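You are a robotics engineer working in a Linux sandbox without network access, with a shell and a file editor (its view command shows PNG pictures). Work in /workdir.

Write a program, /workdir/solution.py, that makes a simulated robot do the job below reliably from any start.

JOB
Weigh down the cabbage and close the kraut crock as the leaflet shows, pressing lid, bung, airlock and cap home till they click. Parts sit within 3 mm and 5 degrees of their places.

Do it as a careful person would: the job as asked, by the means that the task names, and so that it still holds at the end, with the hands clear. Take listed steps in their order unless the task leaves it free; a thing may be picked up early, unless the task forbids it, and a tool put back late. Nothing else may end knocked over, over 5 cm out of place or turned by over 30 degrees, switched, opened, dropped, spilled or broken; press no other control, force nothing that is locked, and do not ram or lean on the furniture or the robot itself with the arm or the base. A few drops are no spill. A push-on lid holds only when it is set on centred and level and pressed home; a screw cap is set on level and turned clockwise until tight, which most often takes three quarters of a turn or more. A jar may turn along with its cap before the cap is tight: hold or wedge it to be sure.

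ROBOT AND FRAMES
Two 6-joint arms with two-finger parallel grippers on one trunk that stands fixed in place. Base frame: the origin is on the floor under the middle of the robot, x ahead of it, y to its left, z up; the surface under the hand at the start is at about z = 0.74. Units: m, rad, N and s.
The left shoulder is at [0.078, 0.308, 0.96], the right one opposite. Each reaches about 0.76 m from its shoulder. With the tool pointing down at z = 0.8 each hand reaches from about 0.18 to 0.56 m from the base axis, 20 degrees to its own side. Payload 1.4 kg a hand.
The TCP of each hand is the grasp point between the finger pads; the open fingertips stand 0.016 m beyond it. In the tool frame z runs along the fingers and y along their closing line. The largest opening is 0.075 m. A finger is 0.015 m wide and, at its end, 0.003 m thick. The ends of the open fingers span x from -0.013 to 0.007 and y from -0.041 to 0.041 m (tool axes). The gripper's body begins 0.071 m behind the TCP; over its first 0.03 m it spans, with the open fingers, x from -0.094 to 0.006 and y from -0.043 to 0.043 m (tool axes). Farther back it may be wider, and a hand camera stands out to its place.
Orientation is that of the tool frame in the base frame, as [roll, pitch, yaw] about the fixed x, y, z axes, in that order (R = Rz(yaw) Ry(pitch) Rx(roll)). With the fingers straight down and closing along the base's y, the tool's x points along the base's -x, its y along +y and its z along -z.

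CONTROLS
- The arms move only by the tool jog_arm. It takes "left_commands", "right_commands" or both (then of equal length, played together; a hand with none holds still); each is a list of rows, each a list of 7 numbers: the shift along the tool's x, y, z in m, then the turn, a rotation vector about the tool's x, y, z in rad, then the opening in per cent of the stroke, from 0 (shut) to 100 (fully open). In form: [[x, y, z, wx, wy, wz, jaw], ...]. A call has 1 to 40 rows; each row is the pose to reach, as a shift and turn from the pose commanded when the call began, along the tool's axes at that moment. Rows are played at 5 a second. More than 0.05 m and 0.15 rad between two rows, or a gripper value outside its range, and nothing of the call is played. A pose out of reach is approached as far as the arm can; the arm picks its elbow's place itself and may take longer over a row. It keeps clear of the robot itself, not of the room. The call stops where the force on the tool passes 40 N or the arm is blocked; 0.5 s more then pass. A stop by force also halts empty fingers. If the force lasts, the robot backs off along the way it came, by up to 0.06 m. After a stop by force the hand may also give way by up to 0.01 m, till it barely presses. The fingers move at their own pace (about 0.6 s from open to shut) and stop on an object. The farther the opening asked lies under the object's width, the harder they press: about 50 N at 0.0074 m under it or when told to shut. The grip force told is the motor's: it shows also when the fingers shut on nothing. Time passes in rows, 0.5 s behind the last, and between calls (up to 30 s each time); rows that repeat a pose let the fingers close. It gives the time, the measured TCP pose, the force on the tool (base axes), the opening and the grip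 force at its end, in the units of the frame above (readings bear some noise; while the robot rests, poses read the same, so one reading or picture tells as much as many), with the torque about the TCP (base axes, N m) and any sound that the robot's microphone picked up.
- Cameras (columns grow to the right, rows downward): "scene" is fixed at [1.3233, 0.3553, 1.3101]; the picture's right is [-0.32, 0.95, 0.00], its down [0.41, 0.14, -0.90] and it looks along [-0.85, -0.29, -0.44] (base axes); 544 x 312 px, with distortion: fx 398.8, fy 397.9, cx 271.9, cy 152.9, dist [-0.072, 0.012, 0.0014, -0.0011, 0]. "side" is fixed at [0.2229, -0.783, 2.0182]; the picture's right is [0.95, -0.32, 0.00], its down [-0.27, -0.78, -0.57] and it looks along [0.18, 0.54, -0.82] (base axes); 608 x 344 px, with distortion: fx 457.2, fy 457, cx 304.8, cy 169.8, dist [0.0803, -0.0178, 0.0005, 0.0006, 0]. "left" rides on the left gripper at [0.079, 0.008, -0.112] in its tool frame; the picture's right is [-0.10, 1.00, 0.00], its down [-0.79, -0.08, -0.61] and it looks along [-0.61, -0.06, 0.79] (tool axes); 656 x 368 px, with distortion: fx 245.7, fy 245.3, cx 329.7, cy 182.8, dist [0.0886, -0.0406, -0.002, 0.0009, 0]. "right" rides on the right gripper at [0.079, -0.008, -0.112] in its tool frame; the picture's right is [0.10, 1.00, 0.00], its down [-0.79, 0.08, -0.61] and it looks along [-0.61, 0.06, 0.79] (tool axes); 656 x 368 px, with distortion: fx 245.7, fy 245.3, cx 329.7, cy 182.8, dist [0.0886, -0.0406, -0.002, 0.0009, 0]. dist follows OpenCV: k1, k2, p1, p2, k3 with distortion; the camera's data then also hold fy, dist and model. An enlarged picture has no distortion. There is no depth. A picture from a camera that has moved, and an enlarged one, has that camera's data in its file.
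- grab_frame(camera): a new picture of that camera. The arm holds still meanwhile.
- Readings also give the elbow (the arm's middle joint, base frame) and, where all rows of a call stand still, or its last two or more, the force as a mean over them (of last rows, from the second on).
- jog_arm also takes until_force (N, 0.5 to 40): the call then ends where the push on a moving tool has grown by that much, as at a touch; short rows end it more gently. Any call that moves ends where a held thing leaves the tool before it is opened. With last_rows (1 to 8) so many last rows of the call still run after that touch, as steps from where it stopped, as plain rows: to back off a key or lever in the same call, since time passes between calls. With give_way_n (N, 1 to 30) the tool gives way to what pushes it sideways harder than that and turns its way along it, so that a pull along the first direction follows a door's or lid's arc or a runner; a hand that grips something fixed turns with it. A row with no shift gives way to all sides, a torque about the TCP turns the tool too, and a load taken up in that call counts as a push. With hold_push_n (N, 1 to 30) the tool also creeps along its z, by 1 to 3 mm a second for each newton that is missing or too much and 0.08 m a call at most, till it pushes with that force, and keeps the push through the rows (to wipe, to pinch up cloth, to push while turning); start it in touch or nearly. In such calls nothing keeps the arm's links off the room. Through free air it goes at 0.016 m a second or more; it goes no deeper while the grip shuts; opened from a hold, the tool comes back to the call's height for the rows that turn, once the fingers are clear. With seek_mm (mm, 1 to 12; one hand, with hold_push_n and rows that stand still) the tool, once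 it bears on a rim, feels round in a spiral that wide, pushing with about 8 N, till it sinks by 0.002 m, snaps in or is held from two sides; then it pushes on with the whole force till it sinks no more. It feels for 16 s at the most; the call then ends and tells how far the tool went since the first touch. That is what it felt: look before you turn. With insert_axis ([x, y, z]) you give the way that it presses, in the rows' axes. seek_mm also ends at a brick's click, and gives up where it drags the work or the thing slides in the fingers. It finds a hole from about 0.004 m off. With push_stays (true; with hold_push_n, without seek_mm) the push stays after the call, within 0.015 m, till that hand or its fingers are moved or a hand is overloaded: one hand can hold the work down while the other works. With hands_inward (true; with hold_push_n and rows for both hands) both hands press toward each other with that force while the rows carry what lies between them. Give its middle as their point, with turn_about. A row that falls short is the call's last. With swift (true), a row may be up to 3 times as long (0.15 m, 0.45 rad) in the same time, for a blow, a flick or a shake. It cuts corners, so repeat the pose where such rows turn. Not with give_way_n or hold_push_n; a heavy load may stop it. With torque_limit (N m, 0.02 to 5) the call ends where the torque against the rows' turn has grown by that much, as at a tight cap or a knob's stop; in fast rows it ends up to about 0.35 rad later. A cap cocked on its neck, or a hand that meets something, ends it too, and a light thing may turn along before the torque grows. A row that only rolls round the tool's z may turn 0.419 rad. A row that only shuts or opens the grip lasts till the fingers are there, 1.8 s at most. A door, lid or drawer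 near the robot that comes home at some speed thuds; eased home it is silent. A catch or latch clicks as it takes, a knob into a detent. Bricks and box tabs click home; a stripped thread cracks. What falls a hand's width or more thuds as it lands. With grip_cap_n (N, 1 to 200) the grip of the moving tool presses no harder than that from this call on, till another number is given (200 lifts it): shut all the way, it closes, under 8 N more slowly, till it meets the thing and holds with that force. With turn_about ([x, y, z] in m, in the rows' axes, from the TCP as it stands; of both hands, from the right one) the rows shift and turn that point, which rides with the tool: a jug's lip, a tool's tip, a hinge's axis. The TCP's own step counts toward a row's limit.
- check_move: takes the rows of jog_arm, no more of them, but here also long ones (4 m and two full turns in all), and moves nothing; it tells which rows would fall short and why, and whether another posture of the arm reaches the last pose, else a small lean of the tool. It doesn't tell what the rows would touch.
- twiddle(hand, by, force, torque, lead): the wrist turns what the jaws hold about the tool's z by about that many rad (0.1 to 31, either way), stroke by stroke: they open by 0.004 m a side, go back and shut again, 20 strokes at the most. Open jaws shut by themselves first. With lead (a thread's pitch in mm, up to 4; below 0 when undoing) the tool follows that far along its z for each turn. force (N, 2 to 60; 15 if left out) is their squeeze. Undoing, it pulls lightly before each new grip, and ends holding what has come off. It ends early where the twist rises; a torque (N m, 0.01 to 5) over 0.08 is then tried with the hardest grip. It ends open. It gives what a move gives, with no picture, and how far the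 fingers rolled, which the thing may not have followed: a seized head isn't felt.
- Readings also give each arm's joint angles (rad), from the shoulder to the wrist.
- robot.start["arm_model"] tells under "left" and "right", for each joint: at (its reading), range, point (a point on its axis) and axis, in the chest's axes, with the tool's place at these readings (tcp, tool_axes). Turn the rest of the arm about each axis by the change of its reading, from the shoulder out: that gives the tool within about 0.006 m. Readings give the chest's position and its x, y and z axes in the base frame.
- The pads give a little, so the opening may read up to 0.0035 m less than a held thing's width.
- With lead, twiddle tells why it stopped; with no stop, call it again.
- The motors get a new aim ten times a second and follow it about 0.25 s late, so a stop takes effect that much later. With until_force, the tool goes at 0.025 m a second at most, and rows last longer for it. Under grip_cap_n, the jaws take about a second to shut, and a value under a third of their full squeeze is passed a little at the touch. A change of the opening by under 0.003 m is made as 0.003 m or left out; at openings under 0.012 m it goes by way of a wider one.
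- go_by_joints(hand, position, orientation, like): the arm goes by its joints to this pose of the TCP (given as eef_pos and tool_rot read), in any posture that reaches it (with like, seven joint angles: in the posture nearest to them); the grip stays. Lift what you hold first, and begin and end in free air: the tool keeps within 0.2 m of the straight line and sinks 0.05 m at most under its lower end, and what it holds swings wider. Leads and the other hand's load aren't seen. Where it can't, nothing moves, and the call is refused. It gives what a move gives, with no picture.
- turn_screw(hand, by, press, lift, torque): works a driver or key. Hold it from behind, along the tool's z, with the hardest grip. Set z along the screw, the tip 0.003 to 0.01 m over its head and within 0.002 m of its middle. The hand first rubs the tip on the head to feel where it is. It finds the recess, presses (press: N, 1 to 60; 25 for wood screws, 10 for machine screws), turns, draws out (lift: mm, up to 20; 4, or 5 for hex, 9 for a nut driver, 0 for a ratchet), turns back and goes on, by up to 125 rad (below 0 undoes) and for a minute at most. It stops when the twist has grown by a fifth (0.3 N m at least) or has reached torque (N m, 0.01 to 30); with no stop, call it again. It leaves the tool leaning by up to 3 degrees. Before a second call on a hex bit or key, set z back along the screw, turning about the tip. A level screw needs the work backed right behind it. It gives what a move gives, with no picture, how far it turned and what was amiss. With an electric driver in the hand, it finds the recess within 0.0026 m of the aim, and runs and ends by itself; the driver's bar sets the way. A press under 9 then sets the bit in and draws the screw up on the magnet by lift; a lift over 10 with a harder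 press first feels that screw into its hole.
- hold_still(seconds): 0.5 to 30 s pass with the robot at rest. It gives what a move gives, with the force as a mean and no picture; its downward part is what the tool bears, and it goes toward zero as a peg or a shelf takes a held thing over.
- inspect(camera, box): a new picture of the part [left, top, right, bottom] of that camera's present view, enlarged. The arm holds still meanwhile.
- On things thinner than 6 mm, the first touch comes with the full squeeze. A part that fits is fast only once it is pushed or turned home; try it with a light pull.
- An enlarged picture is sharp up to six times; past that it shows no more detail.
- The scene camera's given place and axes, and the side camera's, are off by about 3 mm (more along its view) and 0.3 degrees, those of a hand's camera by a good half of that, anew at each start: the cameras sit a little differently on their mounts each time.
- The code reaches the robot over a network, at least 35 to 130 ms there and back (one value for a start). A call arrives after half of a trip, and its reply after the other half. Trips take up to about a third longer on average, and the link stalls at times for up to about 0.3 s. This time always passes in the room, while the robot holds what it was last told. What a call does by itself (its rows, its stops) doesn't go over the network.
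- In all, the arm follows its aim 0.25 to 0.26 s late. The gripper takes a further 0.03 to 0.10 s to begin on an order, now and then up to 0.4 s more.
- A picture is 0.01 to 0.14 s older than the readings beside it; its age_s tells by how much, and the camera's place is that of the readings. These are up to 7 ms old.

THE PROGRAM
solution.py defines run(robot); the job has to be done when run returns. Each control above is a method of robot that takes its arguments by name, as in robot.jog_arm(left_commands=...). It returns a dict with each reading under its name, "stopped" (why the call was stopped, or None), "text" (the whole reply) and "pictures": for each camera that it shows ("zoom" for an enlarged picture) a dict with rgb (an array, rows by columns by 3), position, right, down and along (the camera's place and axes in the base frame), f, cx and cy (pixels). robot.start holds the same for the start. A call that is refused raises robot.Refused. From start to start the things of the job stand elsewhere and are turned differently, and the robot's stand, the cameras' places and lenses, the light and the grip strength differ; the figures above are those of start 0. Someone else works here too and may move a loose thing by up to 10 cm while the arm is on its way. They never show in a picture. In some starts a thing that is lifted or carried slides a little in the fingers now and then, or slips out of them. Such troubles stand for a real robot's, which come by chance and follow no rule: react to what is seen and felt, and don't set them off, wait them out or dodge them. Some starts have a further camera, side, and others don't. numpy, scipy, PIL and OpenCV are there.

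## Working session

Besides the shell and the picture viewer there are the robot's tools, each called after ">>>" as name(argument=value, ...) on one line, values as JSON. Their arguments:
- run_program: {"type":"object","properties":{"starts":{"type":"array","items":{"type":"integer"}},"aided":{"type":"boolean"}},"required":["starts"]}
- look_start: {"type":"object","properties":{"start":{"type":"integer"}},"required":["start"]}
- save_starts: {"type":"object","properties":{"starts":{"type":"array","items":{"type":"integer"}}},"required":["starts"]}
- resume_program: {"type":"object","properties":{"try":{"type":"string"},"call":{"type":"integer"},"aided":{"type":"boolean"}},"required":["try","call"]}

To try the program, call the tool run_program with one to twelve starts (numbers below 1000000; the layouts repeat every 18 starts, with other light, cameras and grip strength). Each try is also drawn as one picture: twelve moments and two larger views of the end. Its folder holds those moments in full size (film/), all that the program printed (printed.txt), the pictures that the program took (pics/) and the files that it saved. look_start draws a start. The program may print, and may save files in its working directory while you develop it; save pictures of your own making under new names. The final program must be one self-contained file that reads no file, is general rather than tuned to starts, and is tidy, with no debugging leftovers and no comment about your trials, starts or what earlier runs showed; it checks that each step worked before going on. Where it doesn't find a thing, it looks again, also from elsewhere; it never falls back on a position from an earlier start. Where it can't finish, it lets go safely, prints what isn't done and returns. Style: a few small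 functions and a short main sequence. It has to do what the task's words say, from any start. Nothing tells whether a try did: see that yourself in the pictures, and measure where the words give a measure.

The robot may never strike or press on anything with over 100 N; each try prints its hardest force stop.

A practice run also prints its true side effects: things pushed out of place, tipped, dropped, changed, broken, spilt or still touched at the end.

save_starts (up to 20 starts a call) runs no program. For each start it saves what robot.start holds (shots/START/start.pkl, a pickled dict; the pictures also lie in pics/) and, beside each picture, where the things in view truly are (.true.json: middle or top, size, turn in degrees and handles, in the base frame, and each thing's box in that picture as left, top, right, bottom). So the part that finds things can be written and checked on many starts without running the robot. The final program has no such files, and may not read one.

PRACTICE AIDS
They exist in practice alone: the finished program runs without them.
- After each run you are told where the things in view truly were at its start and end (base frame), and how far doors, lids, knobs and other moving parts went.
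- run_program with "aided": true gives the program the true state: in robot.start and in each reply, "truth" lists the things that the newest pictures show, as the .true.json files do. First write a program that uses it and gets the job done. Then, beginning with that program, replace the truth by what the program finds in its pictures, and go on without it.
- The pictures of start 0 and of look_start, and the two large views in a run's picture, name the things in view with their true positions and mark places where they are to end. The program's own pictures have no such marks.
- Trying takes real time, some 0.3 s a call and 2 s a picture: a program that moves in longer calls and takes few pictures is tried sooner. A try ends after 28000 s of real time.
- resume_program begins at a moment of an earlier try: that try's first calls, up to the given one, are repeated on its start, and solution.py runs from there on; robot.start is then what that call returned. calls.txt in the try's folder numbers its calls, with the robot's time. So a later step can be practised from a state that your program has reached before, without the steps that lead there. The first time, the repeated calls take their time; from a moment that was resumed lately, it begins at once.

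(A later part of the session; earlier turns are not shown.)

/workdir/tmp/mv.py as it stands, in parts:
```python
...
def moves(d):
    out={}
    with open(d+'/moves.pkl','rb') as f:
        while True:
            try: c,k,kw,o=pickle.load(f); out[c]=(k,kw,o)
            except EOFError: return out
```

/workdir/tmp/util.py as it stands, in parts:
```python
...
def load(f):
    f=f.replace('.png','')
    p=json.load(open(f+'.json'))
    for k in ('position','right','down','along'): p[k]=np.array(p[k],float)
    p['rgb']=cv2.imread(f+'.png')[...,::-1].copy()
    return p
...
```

```bash
cd /workdir && cat runs/032_start1008/printed.txt | cut -c1-250 | head -40; ls runs/032_start1008 runs/032_start1008/pics | head -30; cat tmp/y1.py; cat tmp/y2.py; cat tmp/brief.py
```

```text
Looking again, as no arm can bring the bell to its place.
Looking again, as no arm can bring the bell to its place.
Looking again, as no arm can bring the bell to its place.
Looking again, as no arm can bring the bell to its place.
Looking again, as no arm can bring the bell to its place.
Looking again, as no arm can bring the bell to its place.
Looking again, as no arm can bring the bell to its place.
Stopped, as the bell would not go to its place. Not fitted: bell, cap
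runs/032_start1008:
calls.txt
film
film.png
pics
printed.txt
solution.py

runs/032_start1008/pics:
000_left.json
000_left.png
000_right.json
000_right.png
000_scene.json
000_scene.png
000_side.json
000_side.png
001_zoom.json
001_zoom.png
002_zoom.json
002_zoom.png
003_zoom.json
003_zoom.png
004_zoom.json
004_zoom.png
008_zoom.json
008_zoom.png
010_zoom.json
010_zoom.png
013_zoom.json
import re,glob,sys,numpy as np
np.set_printoptions(precision=1,suppress=True,linewidth=200,sign=' ')
def vecs(l): return [np.array([float(x) for x in v.replace(',',' ').split()]) for v in re.findall(r'\[([^\[\]]*[ ,][^\[\]]*)\]',l)]
for d in sorted(sum([glob.glob('/workdir/runs/'+a+'*') for a in sys.argv[2:]],[])):
    L=open(d+'/log.txt').read().split('\n'); part=None; rec={}
    for l in L:
        m=re.search(r'plan (\w+) (\w+) ([\d.]+)',l)
        if m: part=m[1]; rec[part]=dict(side=m[2],tilt=m[3],sock=[],press=[])
        elif part and ' miss' in l: rec[part]['miss']=vecs(l)[0]
        elif part and ' seat' in l: rec[part]['seat']=vecs(l)[0]
        elif part and ' press' in l: rec[part]['press'].append((l.split()[2],*vecs(l),'snap' in l))
        elif part and ' socket' in l: rec[part]['sock'].append(vecs(l)[1])
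    r=rec.get(sys.argv[1])
    if r and 'cap' in rec and rec['cap']['sock'] and r['press']:
        s=[p for p in r['press'] if p[-1]] or r['press'][:1]
        print(d[-6:],r['side'][0],r['tilt'],'seat',r.get('seat'),'snap',s[0][0],s[0][1],s[0][2],'after',r['press'][-1][1],'lean(x,y)',(np.mean(rec['cap']['sock'],0)[[1,0]]*[1,-1]))
import re,glob,sys,numpy as np
np.set_printoptions(precision=1,suppress=True,linewidth=200,sign=' ',floatmode='fixed')
def vecs(l): return [np.array([float(x) for x in v.replace(',',' ').split()]) for v in re.findall(r'\[([^\[\]]*[ ,][^\[\]]*)\]',l)]
import pickle
D=[]
for d in sorted(sum([glob.glob('/workdir/runs/'+a+'*') for a in sys.argv[2:]],[])):
    for l in open(d+'/log.txt'):
        m=re.search(r'plan (\w+) (\w+) ([\d.]+) ([\d.]+)',l)
        if m: side,tilt,w=m[2],m[3],m[4]
        if ' miss' in l: miss=vecs(l)
        if 'placed '+sys.argv[1] in l:
            c=pickle.load(open(sorted(glob.glob(d+'/cp_*.pkl'))[0],'rb'))['kit'][0][0][:3,:3]
            p=vecs(l); D.append((*(c@miss[0])[:2],*(c@p[0])[:2])); print(d[-7:],side[0],tilt,w,'before',c@miss[0],c@miss[1],'after',c@p[0],c@p[1])
D=np.array(D); print('mean change',(D[:,2:]-D[:,:2]).mean(0),'sd',(D[:,2:]-D[:,:2]).std(0),'sd before',D[:,:2].std(0),'sd after',D[:,2:].std(0))
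import sys,re,glob
for d in sys.argv[1:]:
    print('==',d)
    for l in open(d+'/log.txt'):
        if not re.search(r'\]\s+(lower|settle|checkpoint)',l): print(l.rstrip()[:190])
    print(open(d+'/printed.txt').read()[-1500:])
```

```bash
cd /workdir && sed -n 380,400p runs/033_start4003/replies.txt | cut -c1-300; python3 - <<'E'
import pickle,numpy as np
np.set_printoptions(precision=3,suppress=True,linewidth=200)
f=open('/workdir/runs/033_start4003/moves.pkl','rb')
while 1:
    try: c,k,kw,o=pickle.load(f)
    except EOFError: break
    if c<40: print(c,k,{a:len(b) for a,b in kw.items() if 'comm' in a},np.array(o['left_eef_pos']),np.array(o['left_joint angles']),o['stopped'], 'reach' in o['text'])
E
cat runs/033_start4003/printed.txt; sed -n '/bung/,$p' runs/033_start1008/log.txt | grep -v -E "lower|settle" | sed -n '/plan bung/,$p' | cut -c1-200
```

```text
right_contact_force: [0.4, 0.6, -0.2]
right_moment: [-0.04, 0.0, -0.01]
right_finger_gap: 0.075
right_finger_force: 0.1
right_joint angles: [0.068, -0.003, 0.0, 1.611, 1.326, 1.593, -0.01]
right_elbow: [0.079, -0.299, 1.2242]
left joints allow a turn about the tool's z of: [2.094, -2.094]
chest position: [-0.0001, 0.0001, 0.9601]
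chest axes: [[1.0, 0.0, 0.0], [0.0, 1.0, 0.0], [0.0, 0.0, 1.0]]
[36] jog_arm {'left_commands': 14} 
 t: 78.6
left_eef_pos: [0.2095, 0.3234, 0.9587]
left_tool_rot: [-3.109, 0.365, -2.983]
left_contact_force: [1.2, 0.6, 0.1]
left_moment: [-0.02, 0.0, 0.01]
left_finger_gap: 0.075
left_finger_force: 0.1
left_joint angles: [-0.195, -0.667, 0.0, 2.353, 1.093, 1.525, -0.035]
left_elbow: [-0.0809, 0.2721, 1.167]
left hand out of reach, approached as far as the arm can: row 10 (row 10: the arm would meet the robot's body; short by 0.018 m and 0.017 rad)
right_eef_pos: [0.3324, -0.2858, 1.031]
5 jog_arm {'right_commands': 7} [0.158 0.538 1.014] [-1.028  0.023  0.     1.669  1.447  1.578 -1.026] None False
6 jog_arm {'left_commands': 13} [0.22  0.372 1.024] [-0.415 -0.564  0.     2.059  1.23   1.59   0.051] None False
8 jog_arm {'left_commands': 9} [0.194 0.364 0.996] [-0.48  -0.944  0.     2.353  1.082  1.546  0.017] None True
10 jog_arm {'left_commands': 15} [0.175 0.452 0.985] [-1.309 -0.504  0.     2.231  1.211  0.895 -1.243] None False
12 jog_arm {'left_commands': 12} [0.269 0.623 0.927] [-1.293  0.428  0.     1.662  1.082  0.599 -1.621] None False
14 jog_arm {'left_commands': 12} [0.281 0.451 1.009] [-0.576 -0.024  0.     1.716  1.295  1.44  -0.695] None False
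16 jog_arm {'left_commands': 11} [0.298 0.412 1.012] [-0.473 -0.033  0.     1.717  1.272  1.569  0.194] None False
18 jog_arm {'left_commands': 13} [0.273 0.31  0.996] [ 0.182 -0.394  0.     2.094  1.216  2.101  1.227] None False
20 jog_arm {'left_commands': 21} [0.025 0.6   1.034] [-1.707  0.11   0.     1.478  1.344  1.539  0.024] None False
21 jog_arm {'right_commands': 28} [0.025 0.6   1.034] [-1.707  0.11   0.     1.478  1.344  1.539  0.024] None False
23 jog_arm {'right_commands': 7} [0.025 0.6   1.034] [-1.707  0.11   0.     1.478  1.344  1.539  0.024] None False
25 jog_arm {'right_commands': 9} [0.025 0.6   1.034] [-1.707  0.11   0.     1.478  1.344  1.539  0.024] None False
27 jog_arm {'right_commands': 4} [0.025 0.6   1.034] [-1.707  0.11   0.     1.478  1.344  1.539  0.024] None False
29 jog_arm {'right_commands': 14} [0.025 0.6   1.034] [-1.707  0.11   0.     1.478  1.344  1.539  0.024] None False
31 jog_arm {'right_commands': 30} [0.025 0.6   1.034] [-1.707  0.11   0.     1.478  1.344  1.539  0.024] None False
32 jog_arm {'left_commands': 12} [0.087 0.49  0.933] [-1.463 -0.485  0.     2.379  0.887  1.536  0.023] None False
34 jog_arm {'left_commands': 25} [0.427 0.259 0.929] [0.096 0.223 0.    1.78  0.78  1.539 0.012] None False
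36 jog_arm {'left_commands': 14} [0.209 0.323 0.959] [-0.195 -0.667  0.     2.353  1.093  1.525 -0.035] None True
Looking again, as the left arm fell short.
Stopped, as the left arm fell short. Not fitted: plate, stone, stone, lid, bung, cup, bell, cap
[184] plan bung right 45.0 0.032 5.3 [554.7  -2.3 914.4]
[187] sight bung [ 0.9  0.4 -0.7] [-0.2  0.  -0. ] 0.778 0.197
[189] sight bung [-0.2  0.5  0.5] [-0.2  0.1  0.1] 0.779 0.206
[192] grip bung 26.8 [ 0.3 -0.4  0.7]
[194] sight bung [ 0.1 -0.3  0.2] [0.7 0.5 0. ] 0.686 0.311
[194] checkpoint holding bung
[197]  socket right [-0.9 -0.2  0.8] [ 0.1 -0.3  0. ] 0.703
[198]  socket left [ 0.   2.1 -1.7] [-0.2 -0.2  0. ] 0.732
[198]  part [ 0.6 -0.4 -0.1] [ 0.1 -0.1  0.2] 0.871
[198]  miss [-0.2 -2.   2. ] [0.2 0.  0. ]
[202]  socket right [ 0.1  0.1 -0.6] [ 0.2 -0.3  0. ] 0.724
[203]  socket left [-0.1  2.1 -1. ] [-0.2 -0.2  0. ] 0.743
[203]  part [ 0.2 -0.3 -0.1] [-0.   0.   0.1] 0.865
[203]  miss [ 0.1 -0.9  1.1] [ 0.1  0.1 -0.1]
[205]  socket right [-0.2  0.7  0. ] [ 0.1 -0.3  0. ] 0.705
[206]  socket left [ 0.2  1.4 -1. ] [-0.2 -0.2  0. ] 0.745
[206]  part [-0.2 -0.  -0.4] [-0.1  0.1  0.1] 0.853
[206]  miss [-0.6 -0.4 -1.2] [0.  0.1 0.2]
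[206] checkpoint aligned bung
[211]  seat [0.2 1.7 8.2]
[212]  press 5 [-2.5, -2.0, 11.0] [-0.8  0.3  0.2] [-0.2  0.2 -0.2] 30.4  
[213]  press 8 [-3.1, -1.8, 13.9] [-1.9  0.7 -1.4] [-0.4  0.4 -0.1] 30.4  
[214]  press 11 [-0.6, -0.1, 16.6] [-2.9 -0.5 -6.2] [-0.4  0.4 -0.1] 30.4 snap 
[215]  press 0 [-2.6, -2.3, 0.9] [ 0.   0.1 -0.2] [ 0.  -0.1 -0.2] 30.4  
[217] checkpoint fitted bung
[217] plan cup right 50.0 0.036 5.5 [553.6  -1.6 920.5]
[220] sight cup [-0.9 -1.1 -0.2] [-0.3  0.3  1.2] 0.586 0.052
[222] sight cup [ 0.   0.3 -0.1] [-0.4  0.4  0.4] 0.590 0.080
[226] grip cup 35.3 [0.3 0.6 0.7]
[228] sight cup [-0.4  1.   0.3] [ 0.5 -0.2 -0.1] 0.560 0.070
[228] checkpoint holding cup
[231]  socket right [ 1.3 -0.7  0.1] [ 0.1  0.1 -0. ] 0.707
[232]  socket left [-0.6  0.8 -1.6] [-0. -0. -0.] 0.697
[232]  part [ 0.1 -0.1 -0.4] [-0.5  0.3 -0.4] 0.519
[232]  miss [-2.9  3.6  2.9] [-0.5  0.9 -0.5]
[234]  socket right [-0.  -0.1 -0.1] [-0.1  0.2  0. ] 0.701
[235]  socket left [-0.7  1.1 -1.5] [-0.1  0.  -0. ] 0.704
[235]  part [-0.3 -0.2 -0.3] [-0.   0.  -0.4] 0.523
[235]  miss [0.3 0.2 0. ] [-0.1 -0.2 -0.6]
[235] checkpoint aligned cup
[240]  seat [1.3 1.7 2.8]
[241]  press 5 [0.1, 0.4, 5.8] [ 0.6  0.5 -1.7] [-0.   0.1  0.2] 35.1  
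[242]  press 8 [-1.0, 0.1, 10.5] [-0.2  0.  -4.1] [-0.1  0.4  0.4] 35.1  
[243]  press 11 [1.5, 0.9, 13.7] [-2.2  0.9 -5.5] [-0.1  0.4  0.3] 35.1  
[244]  press 14 [-1.4, -0.5, 16.2] [-2.9 -0.5 -8.3] [-0.5  0.9  0.4] 35.1 snap 
[245]  press 0 [-0.1, -0.3, -3.2] [0.8 0.6 0.1] [0.  0.3 0.2] 35.1  
[247] checkpoint fitted cup
[247] plan bell right 55.0 0.023 5.7 [554.9  -2.5 966.6]
[250] sight bell [-1.4 -1.1 -0.9] [-0.4  0.1  2.4] 0.881 0.374
[252] sight bell [0.2 0.4 0.5] [-0.4  0.1 -1. ] 0.811 0.228
[257] grip bell 22.0 [-0.2  0.   0.1]
[259] sight bell [0.3 1.7 0.9] [ 2.   0.8 -0.5] 0.868 0.389
[259] checkpoint holding bell
[262]  socket right [ 3.7  1.7 -0.6] [ 0.4  0.4 -0. ] 0.484
[263]  socket left [-2.7  1.3  0.1] [-0.1  0.9 -0. ] 0.620
[263]  part [ 2.3  1.  -1.2] [-0.1  0.   0.5] 0.696
[263]  miss [-1.1  2.3  4.2] [0.2 0.5 0.5]
[265]  socket right [-0.1 -0.4  0.1] [ 0.5  0.3 -0. ] 0.491
[266]  socket left [-2.7  1.7 -0.1] [-0.1  0.9 -0. ] 0.629
[266]  part [ 0.3 -0.4 -0.1] [ 0.  -0.3  0.1] 0.771
[266]  miss [ 0.4 -0.  -0.8] [-0.4 -0.4  0.1]
[266] checkpoint aligned bell
[275]  socket right [-4.4 -1.   0.6] [-0.4  0.8 -0. ] 0.559
[276]  socket left [ 1.1  2.7 -0.6] [-0.1  0.9 -0. ] 0.646
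[276]  part [-3.2 -2.2  1.5] [ 0.5 -0.3 -0.6] 0.633
[276]  miss [ 0.5 -1.6  2.6] [ 0.2 -0.4 -0.6]
[283]  socket right [-0.2  0.5 -0.1] [-0.3  0.8 -0. ] 0.572
[284]  socket left [ 1.3  2.2 -0.5] [-0.2  0.9 -0. ] 0.634
[284]  part [-0.  -0.3 -0.2] [-0.1 -0.3  1.9] 0.641
[284]  miss [-0.6 -1.   2. ] [-0.  -0.2  1.6]
[287]  socket right [-0.5  0.9  0.1] [-0.4  0.8 -0.1] 0.566
[288]  socket left [ 1.7  1.3 -0.5] [-0.2  0.9 -0. ] 0.632
[288]  part [ 0.2 -0.2 -0.2] [ 0.  -0.1  0.1] 0.638
[288]  miss [-0.2 -1.2 -0. ] [-0.2 -0.3 -0. ]
[291]  socket right [ 0.5 -1.2  0.3] [-0.4  0.8 -0.1] 0.560
[292]  socket left [ 1.2  2.6 -0.8] [-0.2  0.9 -0. ] 0.641
[292]  part [-0.4 -0.5 -0.1] [-0.1  0.2  0.6] 0.669
[292]  miss [ 0.3  0.7 -0.8] [0.1 0.2 0.5]
[295]  socket right [-0.   0.9 -0.3] [-0.4  0.9  0. ] 0.541
[296]  socket left [ 0.9  1.6 -0.5] [-0.2  0.9 -0. ] 0.675
[296]  part [ 0.5  0.2 -1.2] [-0.3  0.7 -2. ] 0.619
[296] placed bell [0.8 0.6 0.1] [ 0.1  0.7 -1.5]
[296] checkpoint fitted bell
[296] plan cap right 50.0 0.043 5.5 [553.9  -1.1 987.7]
[299] sight cap [-1.2 -1.9 -0.7] [-0.3  0.4 -1. ] 0.891 0.164
[301] sight cap [-0.2  1.2  0.3] [-0.5  0.5 -1.2] 0.814 0.187
[305] grip cap 41.8 [0.3 0.  0.1]
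[307] sight cap [-0.3  0.1  0.5] [-0.7  0.2  0. ] 0.906 0.237
[307] checkpoint holding cap
[310]  socket right [ 1.1 -0.6  0.7] [-0.4  0.7 -0. ] 0.506
[311]  socket left [ 0.4  2.6 -1.1] [-0.2  0.8  0. ] 0.573
[311]  part [-0.2 -0.5 -0. ] [-0.2  0.1  0. ] 0.833
[311]  miss [-0.5  2.4  4.2] [-0.2  0.3 -0. ]
[313]  socket right [ 1.  -1.  -0.3] [-0.4  0.7  0. ] 0.484
[314]  socket left [-0.6  3.7 -0.8] [-0.2  0.8 -0. ] 0.561
[314]  part [ 0.3 -0.2  0.3] [-0.1  0.  -0.1] 0.805
[314]  miss [0.3 0.2 0.7] [-0.3  0.2 -0.3]
[314] checkpoint aligned cap
[318]  seat [-0.3  0.5  2.3]
[319]  press 5 [0.5, -0.4, 9.3] [-0.9  0.3 -1.9] [-0.1  0.1  0.2] 41.8  
[320]  press 8 [-0.6, 0.5, 12.2] [-1.4 -0.7 -4.7] [-0.2  0.4  0.3] 41.8 snap 
[321]  press 0 [-2.2, 0.1, -1.9] [-0.4 -0.5  0.2] [ 0.3 -0.3  0.4] 41.8  
[323] checkpoint fitted cap
```

```bash
cd /workdir && python3 tmp/y2.py bell 028 029 030 031 033 | cut -c1-160; python3 tmp/y1.py bung 028 031 033 | cut -c1-200
```

```text
start62 r 55.0 0.023 before [ 0.2 -0.6  0.9] [-0.1  0.3 -1.4] after [ 0.0 -1.2  0.0] [-0.1  0.1 -0.2]
start64 r 60.0 0.023 before [ 0.7  0.3  0.0] [ 0.1  0.0 -0.8] after [ 0.6 -0.5  0.0] [ 0.1  0.3 -1.2]
start66 r 50.0 0.023 before [ 0.3 -0.2  1.2] [-0.3  0.2 -0.2] after [ 0.3 -0.1  0.1] [ 0.1  0.1 -0.5]
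start67 r 60.0 0.023 before [ 0.4 -0.1  0.3] [ 0.3 -0.1 -0.8] after [ 0.6 -0.3  0.0] [-0.1  0.1 -1.2]
start69 r 60.0 0.023 before [-0.4 -0.7 -0.9] [-0.1 -0.0 -0.6] after [-0.5 -0.5  0.0] [ 0.1  0.0 -1.6]
start70 r 60.0 0.023 before [-0.3 -0.1  0.7] [-0.0 -0.2 -1.2] after [-0.4 -0.9  0.0] [ 0.8 -0.5  0.1]
start71 r 55.0 0.023 before [ 0.2 -0.2  1.2] [ 0.0  0.0 -0.8] after [ 0.7  1.4  0.0] [-0.5 -0.1 -1.7]
start72 r 55.0 0.023 before [ 0.2 -0.6  1.0] [ 0.0  0.1  0.4] after [-1.3 -0.1  0.2] [ 0.3 -0.1  1.4]
start73 r 55.0 0.023 before [ 0.3  0.7  0.1] [ 0.0  0.1 -0.5] after [ 0.2  0.4  0.0] [ 0.2 -0.4 -0.3]
start74 r 55.0 0.023 before [ 0.5  0.7  0.5] [ 0.4 -0.0 -1.3] after [ 1.4  0.8 -0.1] [ 0.1 -0.0 -1.4]
start75 r 60.0 0.023 before [ 0.5 -0.6  0.1] [-0.1  0.2 -0.4] after [ 0.3 -0.4 -0.1] [ 0.0  0.0 -0.1]
start80 r 55.0 0.023 before [ 0.5 -0.5  0.5] [-0.1  0.1 -0.7] after [ 1.2 -0.5  0.0] [ 0.8 -0.2 -1.3]
start81 r 60.0 0.023 before [ 0.0 -0.5 -0.9] [-0.1  0.2 -1.1] after [-0.4 -0.3  0.0] [-0.0 -0.3 -3.1]
start82 r 60.0 0.023 before [-0.5  0.3 -0.6] [ 0.1 -0.1 -1.6] after [-0.5  0.6  0.0] [-0.5  0.2 -1.3]
start83 r 60.0 0.023 before [-0.3 -0.7  0.5] [-0.1 -0.6 -0.8] after [-0.3 -0.8  0.0] [ 0.4 -0.0 -0.5]
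start84 r 50.0 0.023 before [-0.4 -0.0  1.0] [-0.2 -0.1 -1.2] after [-0.5 -0.1  0.0] [ 0.4  0.1 -0.5]
start85 r 60.0 0.023 before [-0.0 -0.3 -0.4] [-0.1 -0.4  0.2] after [ 0.4  0.3  0.0] [-0.2 -0.3 -2.1]
start87 r 60.0 0.023 before [-0.6  0.6 -0.5] [-0.3  0.2 -0.9] after [-0.1  1.0 -0.2] [-0.8  0.9 -0.3]
start89 r 55.0 0.023 before [-0.5 -0.3 -0.9] [-0.5  0.1 -0.1] after [-0.6  0.5  0.0] [-0.7 -0.1  0.2]
start92 r 55.0 0.023 before [-0.4 -0.4  0.7] [-0.5 -0.5  0.1] after [-0.7 -0.1  0.1] [-0.0 -0.6  0.3]
start93 r 60.0 0.023 before [-0.5  0.4  0.0] [-0.2 -0.0  0.2] after [ 0.2 -0.7  0.0] [ 0.0  0.3 -0.8]
start95 r 55.0 0.023 before [ 0.7 -0.3 -0.1] [-0.2 -0.3  0.4] after [ 1.5 -0.2  0.0] [ 0.1 -0.0 -0.7]
start96 r 55.0 0.023 before [-0.6 -0.6 -0.6] [-0.1 -0.1  0.2] after [-0.1 -1.2  0.0] [ 0.5 -0.1 -0.4]
art1008 r 55.0 0.023 before [ 0.3 -0.7 -0.8] [ 0.1 -0.2  0.5] after [-0.2 -1.0  0.1] [ 0.4 -0.6 -1.5]
art3010 r 60.0 0.023 before [ 0.3 -0.5 -1.1] [-0.4 -0.2 -1.2] after [ 0.6 -0.1  0.0] [-1.0  0.7  0.3]
mean change [ 0.1  0.0] sd [ 0.5  0.6] sd before [ 0.4  0.4] sd after [ 0.7  0.7]
tart62 r 40.0 seat [ 1.5 -1.3  5.4] snap 11 [-0.9 -0.4 13.2] [-1.6 -1.8 -5. ] after [-0.8 -0.7 -2. ] lean(x,y) [ 0.  0.]
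tart64 r 50.0 seat [ 0.2  1.1  7.5] snap 11 [-1.1  0.8 15. ] [-2.8 -0.9 -6.8] after [-3.1 -2.  -2.9] lean(x,y) [ 0.4  0. ]
tart66 r 40.0 seat [ 1.2  0.2  8.4] snap 11 [-0.9 -0.1 14.8] [-1.9 -1.9 -5. ] after [-0.3  0.1 -4.3] lean(x,y) [ 0.2 -0.1]
tart67 r 50.0 seat [ 0.8  0.4  7.1] snap 14 [-0.1 -0.4 17.3] [-1.9 -2.7 -9. ] after [ 0.2 -0.1 -2.3] lean(x,y) [ 0.1 -0. ]
tart69 r 55.0 seat [ 0.9  2.1  8.6] snap 11 [-1.9 -0.8 16.3] [-1.9 -0.6 -7.2] after [-2.3 -1.8 -1.3] lean(x,y) [ 0.3 -0.1]
tart70 r 55.0 seat [ 0.6  0.   7.3] snap 14 [  1.4   0.4  15.4] [ -3.8  -2.6 -10.8] after [ 0.3  0.7 -2.1] lean(x,y) [ 1.   0.5]
tart71 r 45.0 seat [ 0.9 -0.2  8.1] snap 11 [-1.   0.  13.4] [-2.3 -1.3 -4.4] after [-2.1 -1.1 -0.3] lean(x,y) [ 0.4  0.1]
tart72 r 45.0 seat [ 0.7  0.4  8. ] snap 11 [-0.5  0.1 16.4] [-2.8 -1.  -6.2] after [-1.  -1.2  3.2] lean(x,y) [ 0.4  0.1]
tart73 r 40.0 seat [ 0.1  0.9  7.8] snap 11 [-0.7 -0.2 15. ] [-2.9 -1.3 -5.2] after [ 0.4 -0.4  2.4] lean(x,y) [ 0.1 -0.3]
tart74 r 50.0 seat [ 1.2  1.5  7. ] snap 17 [  0.8   1.8  20.6] [ -4.6  -1.9 -13.5] after [-0.8  0.  -3.4] lean(x,y) [ 0.2 -0.1]
tart80 r 40.0 seat [ 0.7  0.2  7.1] snap 11 [-1.5 -0.8 17. ] [-1.5 -1.5 -4.9] after [ 0.5  0.1  1.8] lean(x,y) [ 0.5  0.1]
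tart81 r 55.0 seat [ 0.9 -0.5  7.2] snap 11 [-3.  -2.  17.5] [-2.5 -2.  -7.2] after [-4.  -3.3  1.4] lean(x,y) [ 0.4  0.2]
tart82 r 50.0 seat [-0.   0.8  7.9] snap 11 [-1.1 -0.3 14. ] [-4.2  0.3 -6.9] after [-1.3 -0.7 -2.1] lean(x,y) [ 0.5  0.2]
tart83 l 55.0 seat [ 0.9 -0.5  8. ] snap 11 [-3.9  0.5 15.1] [-2.8  1.3 -6.5] after [-0.2  0.3  2.6] lean(x,y) [ 0.3 -0. ]
tart84 r 40.0 seat [ 0.7 -0.2  7.3] snap 11 [-2.2 -0.4 13.7] [-2.7 -1.9 -5. ] after [-0.4 -0.7  0.1] lean(x,y) [ 0.2  0.1]
tart85 r 50.0 seat [ 0.3  0.7  7.7] snap 8 [-2.6 -2.  14.1] [-1.  -1.6 -4. ] after [-2.9 -1.6  1.2] lean(x,y) [ 0.2  0.1]
tart87 r 55.0 seat [ 0.4  0.9  8.1] snap 11 [  1.1   0.9  13.1] [-2.5 -1.2 -6.9] after [ 1.7  1.2  2.5] lean(x,y) [ 1.2  0.6]
tart89 r 45.0 seat [ 1.5  0.5  7.6] snap 14 [-3.6 -2.1 18.9] [-1.3 -2.1 -6.1] after [ 0.6  0.   1.4] lean(x,y) [ 0.8  0. ]
tart92 r 50.0 seat [ 0.2  0.4  7.8] snap 11 [-2.2 -3.  16.4] [-3.2 -1.1 -7.2] after [-3.4 -1.6  2.4] lean(x,y) [-0.   0.3]
tart93 r 50.0 seat [ 0.5  0.4  7.3] snap 11 [-1.5 -1.  16.5] [-1.8 -2.2 -6.2] after [-1.  -2.  -1.1] lean(x,y) [ 0.5 -0.1]
tart95 r 45.0 seat [-0.3  1.3  7.3] snap 11 [-1.4 -1.2 16.2] [-3.2  0.2 -6.4] after [-1.  -0.6  3.5] lean(x,y) [ 0.2 -0.1]
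tart96 r 45.0 seat [-0.   0.4  4.3] snap 11 [-2.2 -1.3 16.9] [-3.7 -0.  -6.8] after [-2.1 -1.3  0.7] lean(x,y) [ 0.5  0.1]
rt1008 r 45.0 seat [ 0.2  1.7  8.2] snap 11 [-0.6 -0.1 16.6] [-2.9 -0.5 -6.2] after [-2.6 -2.3  0.9] lean(x,y) [ 0.8  0.3]
rt3010 r 50.0 seat [ 3.   2.5  7.3] snap 17 [-1.6 -1.7 20.2] [ -2.6  -2.1 -10.2] after [-2.5 -0.7 -2.9] lean(x,y) [ 0.9  0.3]
```

```bash
cd /workdir && cat runs/032_start1008/calls.txt | sed -n '195,330p' | cut -c1-100 | head -140; ls runs/032_start1008/pics/*.png | tail -40 | xargs -n1 basename | tr '\n' ' '
```

```text
195 255.6 s jog_arm
196 255.6 s inspect
197 257.1 s jog_arm
198 258.4 s jog_arm
199 259.4 s jog_arm
200 260.4 s jog_arm
201 261.3 s jog_arm
202 262.3 s jog_arm
203 263.4 s jog_arm
204 265.0 s jog_arm
205 265.1 s inspect
206 269.9 s jog_arm
207 275.3 s jog_arm
208 275.4 s inspect
209 275.6 s inspect
210 277.0 s jog_arm
211 277.1 s inspect
212 277.4 s inspect
213 278.8 s jog_arm
214 279.8 s jog_arm
215 280.7 s jog_arm
216 281.7 s jog_arm
217 283.1 s jog_arm
218 284.4 s jog_arm
219 285.8 s jog_arm
220 287.1 s jog_arm
221 289.1 s jog_arm
222 290.3 s jog_arm
223 292.2 s jog_arm
224 298.2 s jog_arm
225 301.8 s jog_arm
226 301.9 s inspect
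227 303.8 s jog_arm
228 303.8 s inspect
229 305.4 s jog_arm
230 306.8 s jog_arm
231 307.8 s jog_arm
232 308.7 s jog_arm
233 310.7 s jog_arm
234 312.3 s jog_arm
235 312.3 s inspect
236 317.8 s jog_arm
237 323.2 s jog_arm
238 323.2 s inspect
239 323.4 s inspect
240 324.9 s jog_arm
241 325.8 s jog_arm
242 326.8 s jog_arm
243 326.9 s inspect
244 327.2 s inspect
245 328.8 s jog_arm
246 329.8 s jog_arm
247 330.8 s jog_arm
248 331.7 s jog_arm
249 332.7 s jog_arm
250 334.1 s jog_arm
251 335.5 s jog_arm
252 336.9 s jog_arm
253 338.6 s jog_arm
254 339.8 s jog_arm
255 341.8 s jog_arm
256 347.9 s jog_arm
257 351.3 s jog_arm
258 351.3 s inspect
259 353.3 s jog_arm
260 353.3 s inspect
261 355.0 s jog_arm
262 357.0 s jog_arm
263 357.9 s jog_arm
264 360.1 s jog_arm
265 361.7 s jog_arm
266 361.7 s inspect
267 366.9 s jog_arm
268 372.3 s jog_arm
269 372.4 s inspect
270 372.6 s inspect
271 374.5 s jog_arm
272 374.6 s inspect
273 374.9 s inspect
274 376.6 s jog_arm
275 377.6 s jog_arm
276 378.5 s jog_arm
277 379.5 s jog_arm
278 380.5 s jog_arm
279 381.8 s jog_arm
280 383.2 s jog_arm
281 384.6 s jog_arm
282 385.9 s jog_arm
283 387.1 s jog_arm
284 389.2 s jog_arm
285 390.2 s jog_arm
286 392.2 s jog_arm
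287 398.2 s jog_arm
288 403.2 s jog_arm
289 403.2 s inspect
290 404.9 s jog_arm
291 404.9 s inspect
292 406.6 s jog_arm
293 408.0 s jog_arm
294 408.9 s jog_arm
295 409.9 s jog_arm
296 411.9 s jog_arm
297 413.4 s jog_arm
298 413.5 s inspect
299 420.5 s jog_arm
300 425.9 s jog_arm
301 425.9 s inspect
302 426.2 s inspect
303 427.8 s jog_arm
304 428.7 s jog_arm
305 429.7 s jog_arm
306 430.6 s jog_arm
307 431.6 s jog_arm
308 432.6 s jog_arm
309 432.6 s inspect
310 432.9 s inspect
311 434.6 s jog_arm
312 435.5 s jog_arm
313 436.5 s jog_arm
314 437.5 s jog_arm
315 437.5 s inspect
316 437.8 s inspect
317 439.6 s jog_arm
318 440.5 s jog_arm
319 441.5 s jog_arm
320 442.5 s jog_arm
321 443.4 s jog_arm
322 444.4 s jog_arm
323 445.4 s jog_arm
324 446.3 s jog_arm
325 446.4 s inspect
326 446.8 s inspect
327 448.5 s jog_arm
328 449.4 s jog_arm
329 449.5 s inspect
330 449.9 s inspect
309_zoom.png 326_zoom.png 328_zoom.png 336_zoom.png 339_zoom.png 340_zoom.png 348_zoom.png 349_zoom.png 354_zoom.png 355_zoom.png 364_zoom.png 365_zoom.png 368_zoom.png 369_zoom.png 373_zoom.png 374_zoom.png 380_zoom.png 381_zoom.png 385_zoom.png 387_zoom.png 393_zoom.png 394_zoom.png 398_zoom.png 400_zoom.png 406_zoom.png 407_zoom.png 411_zoom.png 413_zoom.png 419_zoom.png 420_zoom.png 424_zoom.png 426_zoom.png 432_zoom.png 433_zoom.png 436_zoom.png 439_zoom.png 445_zoom.png 446_zoom.png 449_zoom.png 451_zoom.png 
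```

```bash
cd /workdir && cat tmp/mont.py; ls runs/032_start1008/pics/*_zoom.png | wc -l; grep -c inspect runs/032_start1008/calls.txt; python3 - <<'E'
import glob
z=sorted(glob.glob('/workdir/runs/032_start1008/pics/*_zoom.png'))
c=[l.split()[0] for l in open('/workdir/runs/032_start1008/calls.txt') if 'inspect' in l]
print([(a[-12:-9],b) for a,b in zip(z,c)][55:])
E
sed -n '330,365p' runs/032_start1008/calls.txt | tr '\n' ';'
```

```text
import sys,cv2,numpy as np
def mont(out,files,cols,scale=1.0):
    ims=[cv2.imread(f) for f in files]
    h=max(i.shape[0] for i in ims); w=max(i.shape[1] for i in ims)
    L=[]
    for f,i in zip(files,ims):
        c=np.zeros((h,w,3),np.uint8); c[:i.shape[0],:i.shape[1]]=i
        c=cv2.resize(c,None,fx=scale,fy=scale,interpolation=cv2.INTER_CUBIC if scale>1 else cv2.INTER_AREA)
        cv2.putText(c,f.split('/')[-1][:-4],(3,14),0,0.5,(0,0,255),1); L.append(c)
    while len(L)%cols: L.append(L[0]*0)
    cv2.imwrite(out,np.vstack([np.hstack(L[i:i+cols]) for i in range(0,len(L),cols)]))
if __name__=='__main__':
    mont(sys.argv[1],sys.argv[4:],int(sys.argv[2]),float(sys.argv[3]))
123
123
[('198', '171'), ('200', '173'), ('202', '175'), ('204', '177'), ('210', '183'), ('214', '186'), ('218', '190'), ('219', '191'), ('223', '194'), ('225', '196'), ('235', '205'), ('238', '208'), ('239', '209'), ('241', '211'), ('242', '212'), ('258', '226'), ('260', '228'), ('268', '235'), ('271', '238'), ('272', '239'), ('277', '243'), ('278', '244'), ('293', '258'), ('295', '260'), ('301', '266'), ('305', '269'), ('306', '270'), ('308', '272'), ('309', '273'), ('326', '289'), ('328', '291'), ('336', '298'), ('339', '301'), ('340', '302'), ('348', '309'), ('349', '310'), ('354', '315'), ('355', '316'), ('364', '325'), ('365', '326'), ('368', '329'),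 ('369', '330'), ('373', '333'), ('374', '334'), ('380', '340'), ('381', '341'), ('385', '344'), ('387', '346'), ('393', '352'), ('394', '353'), ('398', '356'), ('400', '358'), ('406', '364'), ('407', '365'), ('411', '368'), ('413', '370'), ('419', '376'), ('420', '377'), ('424', '380'), ('426', '382'), ('432', '388'), ('433', '389'), ('436', '392'), ('439', '394'), ('445', '400'), ('446', '401'), ('449', '404'), ('451', '406')]
330 449.9 s inspect;331 451.6 s jog_arm;332 453.5 s jog_arm;333 453.6 s inspect;334 453.9 s inspect;335 457.5 s jog_arm;336 462.8 s jog_arm;337 464.0 s jog_arm;338 470.0 s jog_arm;339 474.8 s jog_arm;340 474.8 s inspect;341 475.4 s inspect;342 480.5 s jog_arm;343 483.1 s jog_arm;344 483.1 s inspect;345 486.9 s jog_arm;346 486.9 s inspect;347 490.0 s jog_arm;348 492.6 s jog_arm;349 493.6 s jog_arm;350 496.8 s jog_arm;351 501.5 s jog_arm;352 501.6 s inspect;353 502.4 s inspect;354 507.4 s jog_arm;355 510.0 s jog_arm;356 510.1 s inspect;357 513.6 s jog_arm;358 513.7 s inspect;359 517.1 s jog_arm;360 519.9 s jog_arm;361 520.9 s jog_arm;362 523.7 s jog_arm;363 528.4 s jog_arm;364 528.5 s inspect;365 529.3 s inspect;
```

```bash
cd /workdir/runs/032_start1008/pics && python3 /workdir/tmp/mont.py /workdir/tmp/m1.png 2 1.0 339_zoom.png 340_zoom.png 368_zoom.png 369_zoom.png 373_zoom.png 374_zoom.png
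```

```text
(no output)
```

View /workdir/tmp/m1.png

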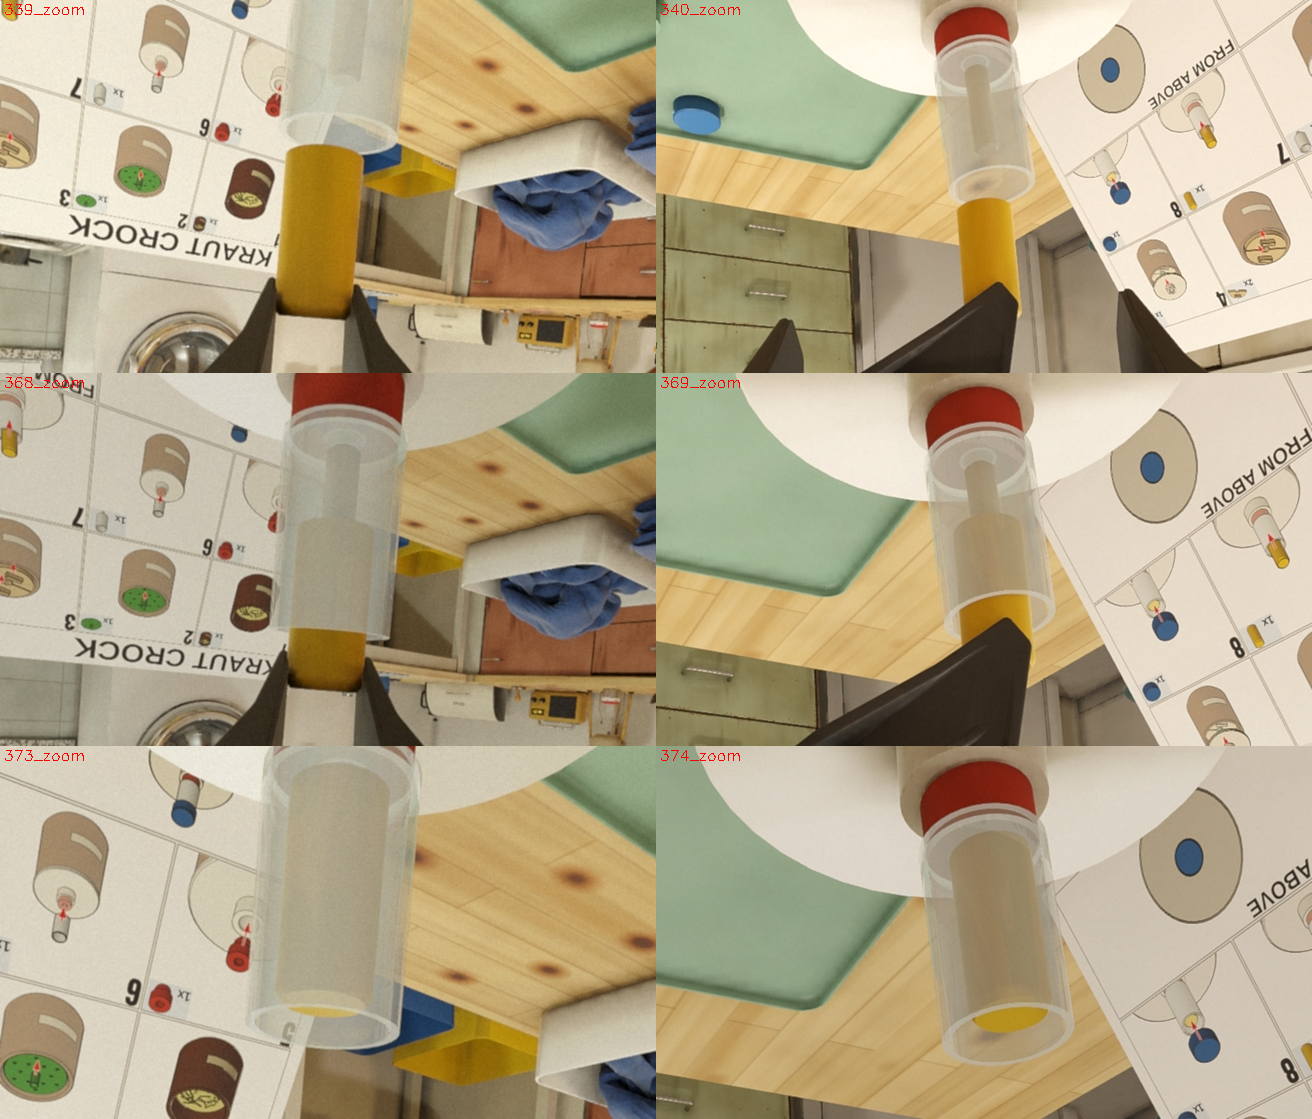

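```bash
cd /workdir && cat dev/truth.py; f=$(ls shots/*/pics/*scene.true.json shots/*/*scene.true.json 2>/dev/null | head -1); echo $f; head -c 1500 $f; cat runs/032_start1008/pics/373_zoom.json | head -c 800; ls tmp/*.py | tr '\n' ' '
```

```text
import json,glob,pickle,numpy as np
from geo import *
NAMES={'kraut crock':'crock','brine plate':'plate','stone weight':'stone','airlock bell':'bell','crock lid':'lid','bung':'bung','airlock cup':'cup','dust cap':'cap'}
def poses(things):
    out={}
    for t in things:
        k=NAMES.get(t['name'])
        if not k: continue
        T=pose([*t['centre'][:2],t['foot_top_z'][0]],[0,0,t['yaw']*DEG])
        if k=='stone':
            T=T@pose([0,-0.0315,0])
            if 'stone' in out and abs(out['stone']-T).max()>0.01: k='stone2'
        out[k]=T
    return out
def layout(s):
    return poses([t for f in sorted(glob.glob(f'/workdir/shots/{s%18}/pics/*.true.json')) for t in json.load(open(f))['things']])
def start(s): return pickle.load(open(f'/workdir/shots/{s}/start.pkl','rb'))
shots/0/pics/000_scene.true.json
{"time_s": 0.0, "things": [{"name": "kraut crock", "centre": [0.554, 0.012, 0.82], "size": [0.152, 0.152, 0.16], "yaw": -135.0, "tilt": 0, "foot_top_z": [0.74, 0.9], "box": [207, 141, 272, 215]}, {"name": "brine plate", "centre": [0.625, 0.265, 0.762], "size": [0.126, 0.126, 0.036], "yaw": -90.0, "tilt": 0, "foot_top_z": [0.744, 0.78], "box": [307, 230, 366, 268]}, {"name": "stone weight", "centre": [0.47, 0.351, 0.761], "size": [0.122, 0.06, 0.034], "yaw": 0.0, "tilt": 0, "foot_top_z": [0.744, 0.778], "box": [367, 196, 396, 230]}, {"name": "stone weight", "centre": [0.47, 0.241, 0.761], "size": [0.122, 0.06, 0.034], "yaw": 0.0, "tilt": 0, "foot_top_z": [0.744, 0.778], "box": [322, 190, 351, 220]}, {"name": "airlock bell",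 "centre": [0.491, -0.308, 0.767], "size": [0.023, 0.023, 0.047], "yaw": -176.0, "tilt": 0, "foot_top_z": [0.744, 0.791], "box": [141, 161, 151, 179]}, {"name": "crock lid", "centre": [0.598, -0.253, 0.762], "size": [0.156, 0.156, 0.036], "yaw": -86.0, "tilt": 0, "foot_top_z": [0.744, 0.78], "box": [121, 180, 171, 195]}, {"name": "bung", "centre": [0.464, -0.197, 0.758], "size": [0.032, 0.032, 0.028], "yaw": -86.0, "tilt": 0, "foot_top_z": [0.744, 0.772], "box": [179, 168, 191, 179]}, {"name": "airlock cup", "centre": [0.459, -0.267, 0.783], "size": [0.036, 0.036, 0.078], "yaw": -86.0, "tilt": 0, "foot_top_z": [0.744, 0.822], "box": [157, 148, 172, 171]}, {"name": "dust cap", "centre": [0.521, -0.388, 0.752], "size": [0.043, 0.043, 0.016], "yaw": -86.0, "til{"position": [0.3936, -0.0896, 1.0693], "right": [-0.5675, 0.8222, -0.0442], "down": [-0.0979, -0.0142, 0.9951], "along": [0.8176, 0.5691, 0.0886], "f": 798.6, "cx": 305.6, "cy": 580.5, "age_s": 0.018}tmp/brief.py tmp/f1.py tmp/f2.py tmp/f3.py tmp/fitshape.py tmp/mont.py tmp/mv.py tmp/t1.py tmp/t2.py tmp/t3.py tmp/t4.py tmp/t5.py tmp/t6.py tmp/t7.py tmp/t8.py tmp/u1.py tmp/u2.py tmp/u3.py tmp/u4.py tmp/u5.py tmp/util.py tmp/w1.py tmp/x1.py tmp/x2.py tmp/x3.py tmp/y1.py tmp/y2.py tmp/y3.py tmp/z1.py tmp/z2.py tmp/z3.py tmp/z4.py tmp/z5.py tmp/z6.py 
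```

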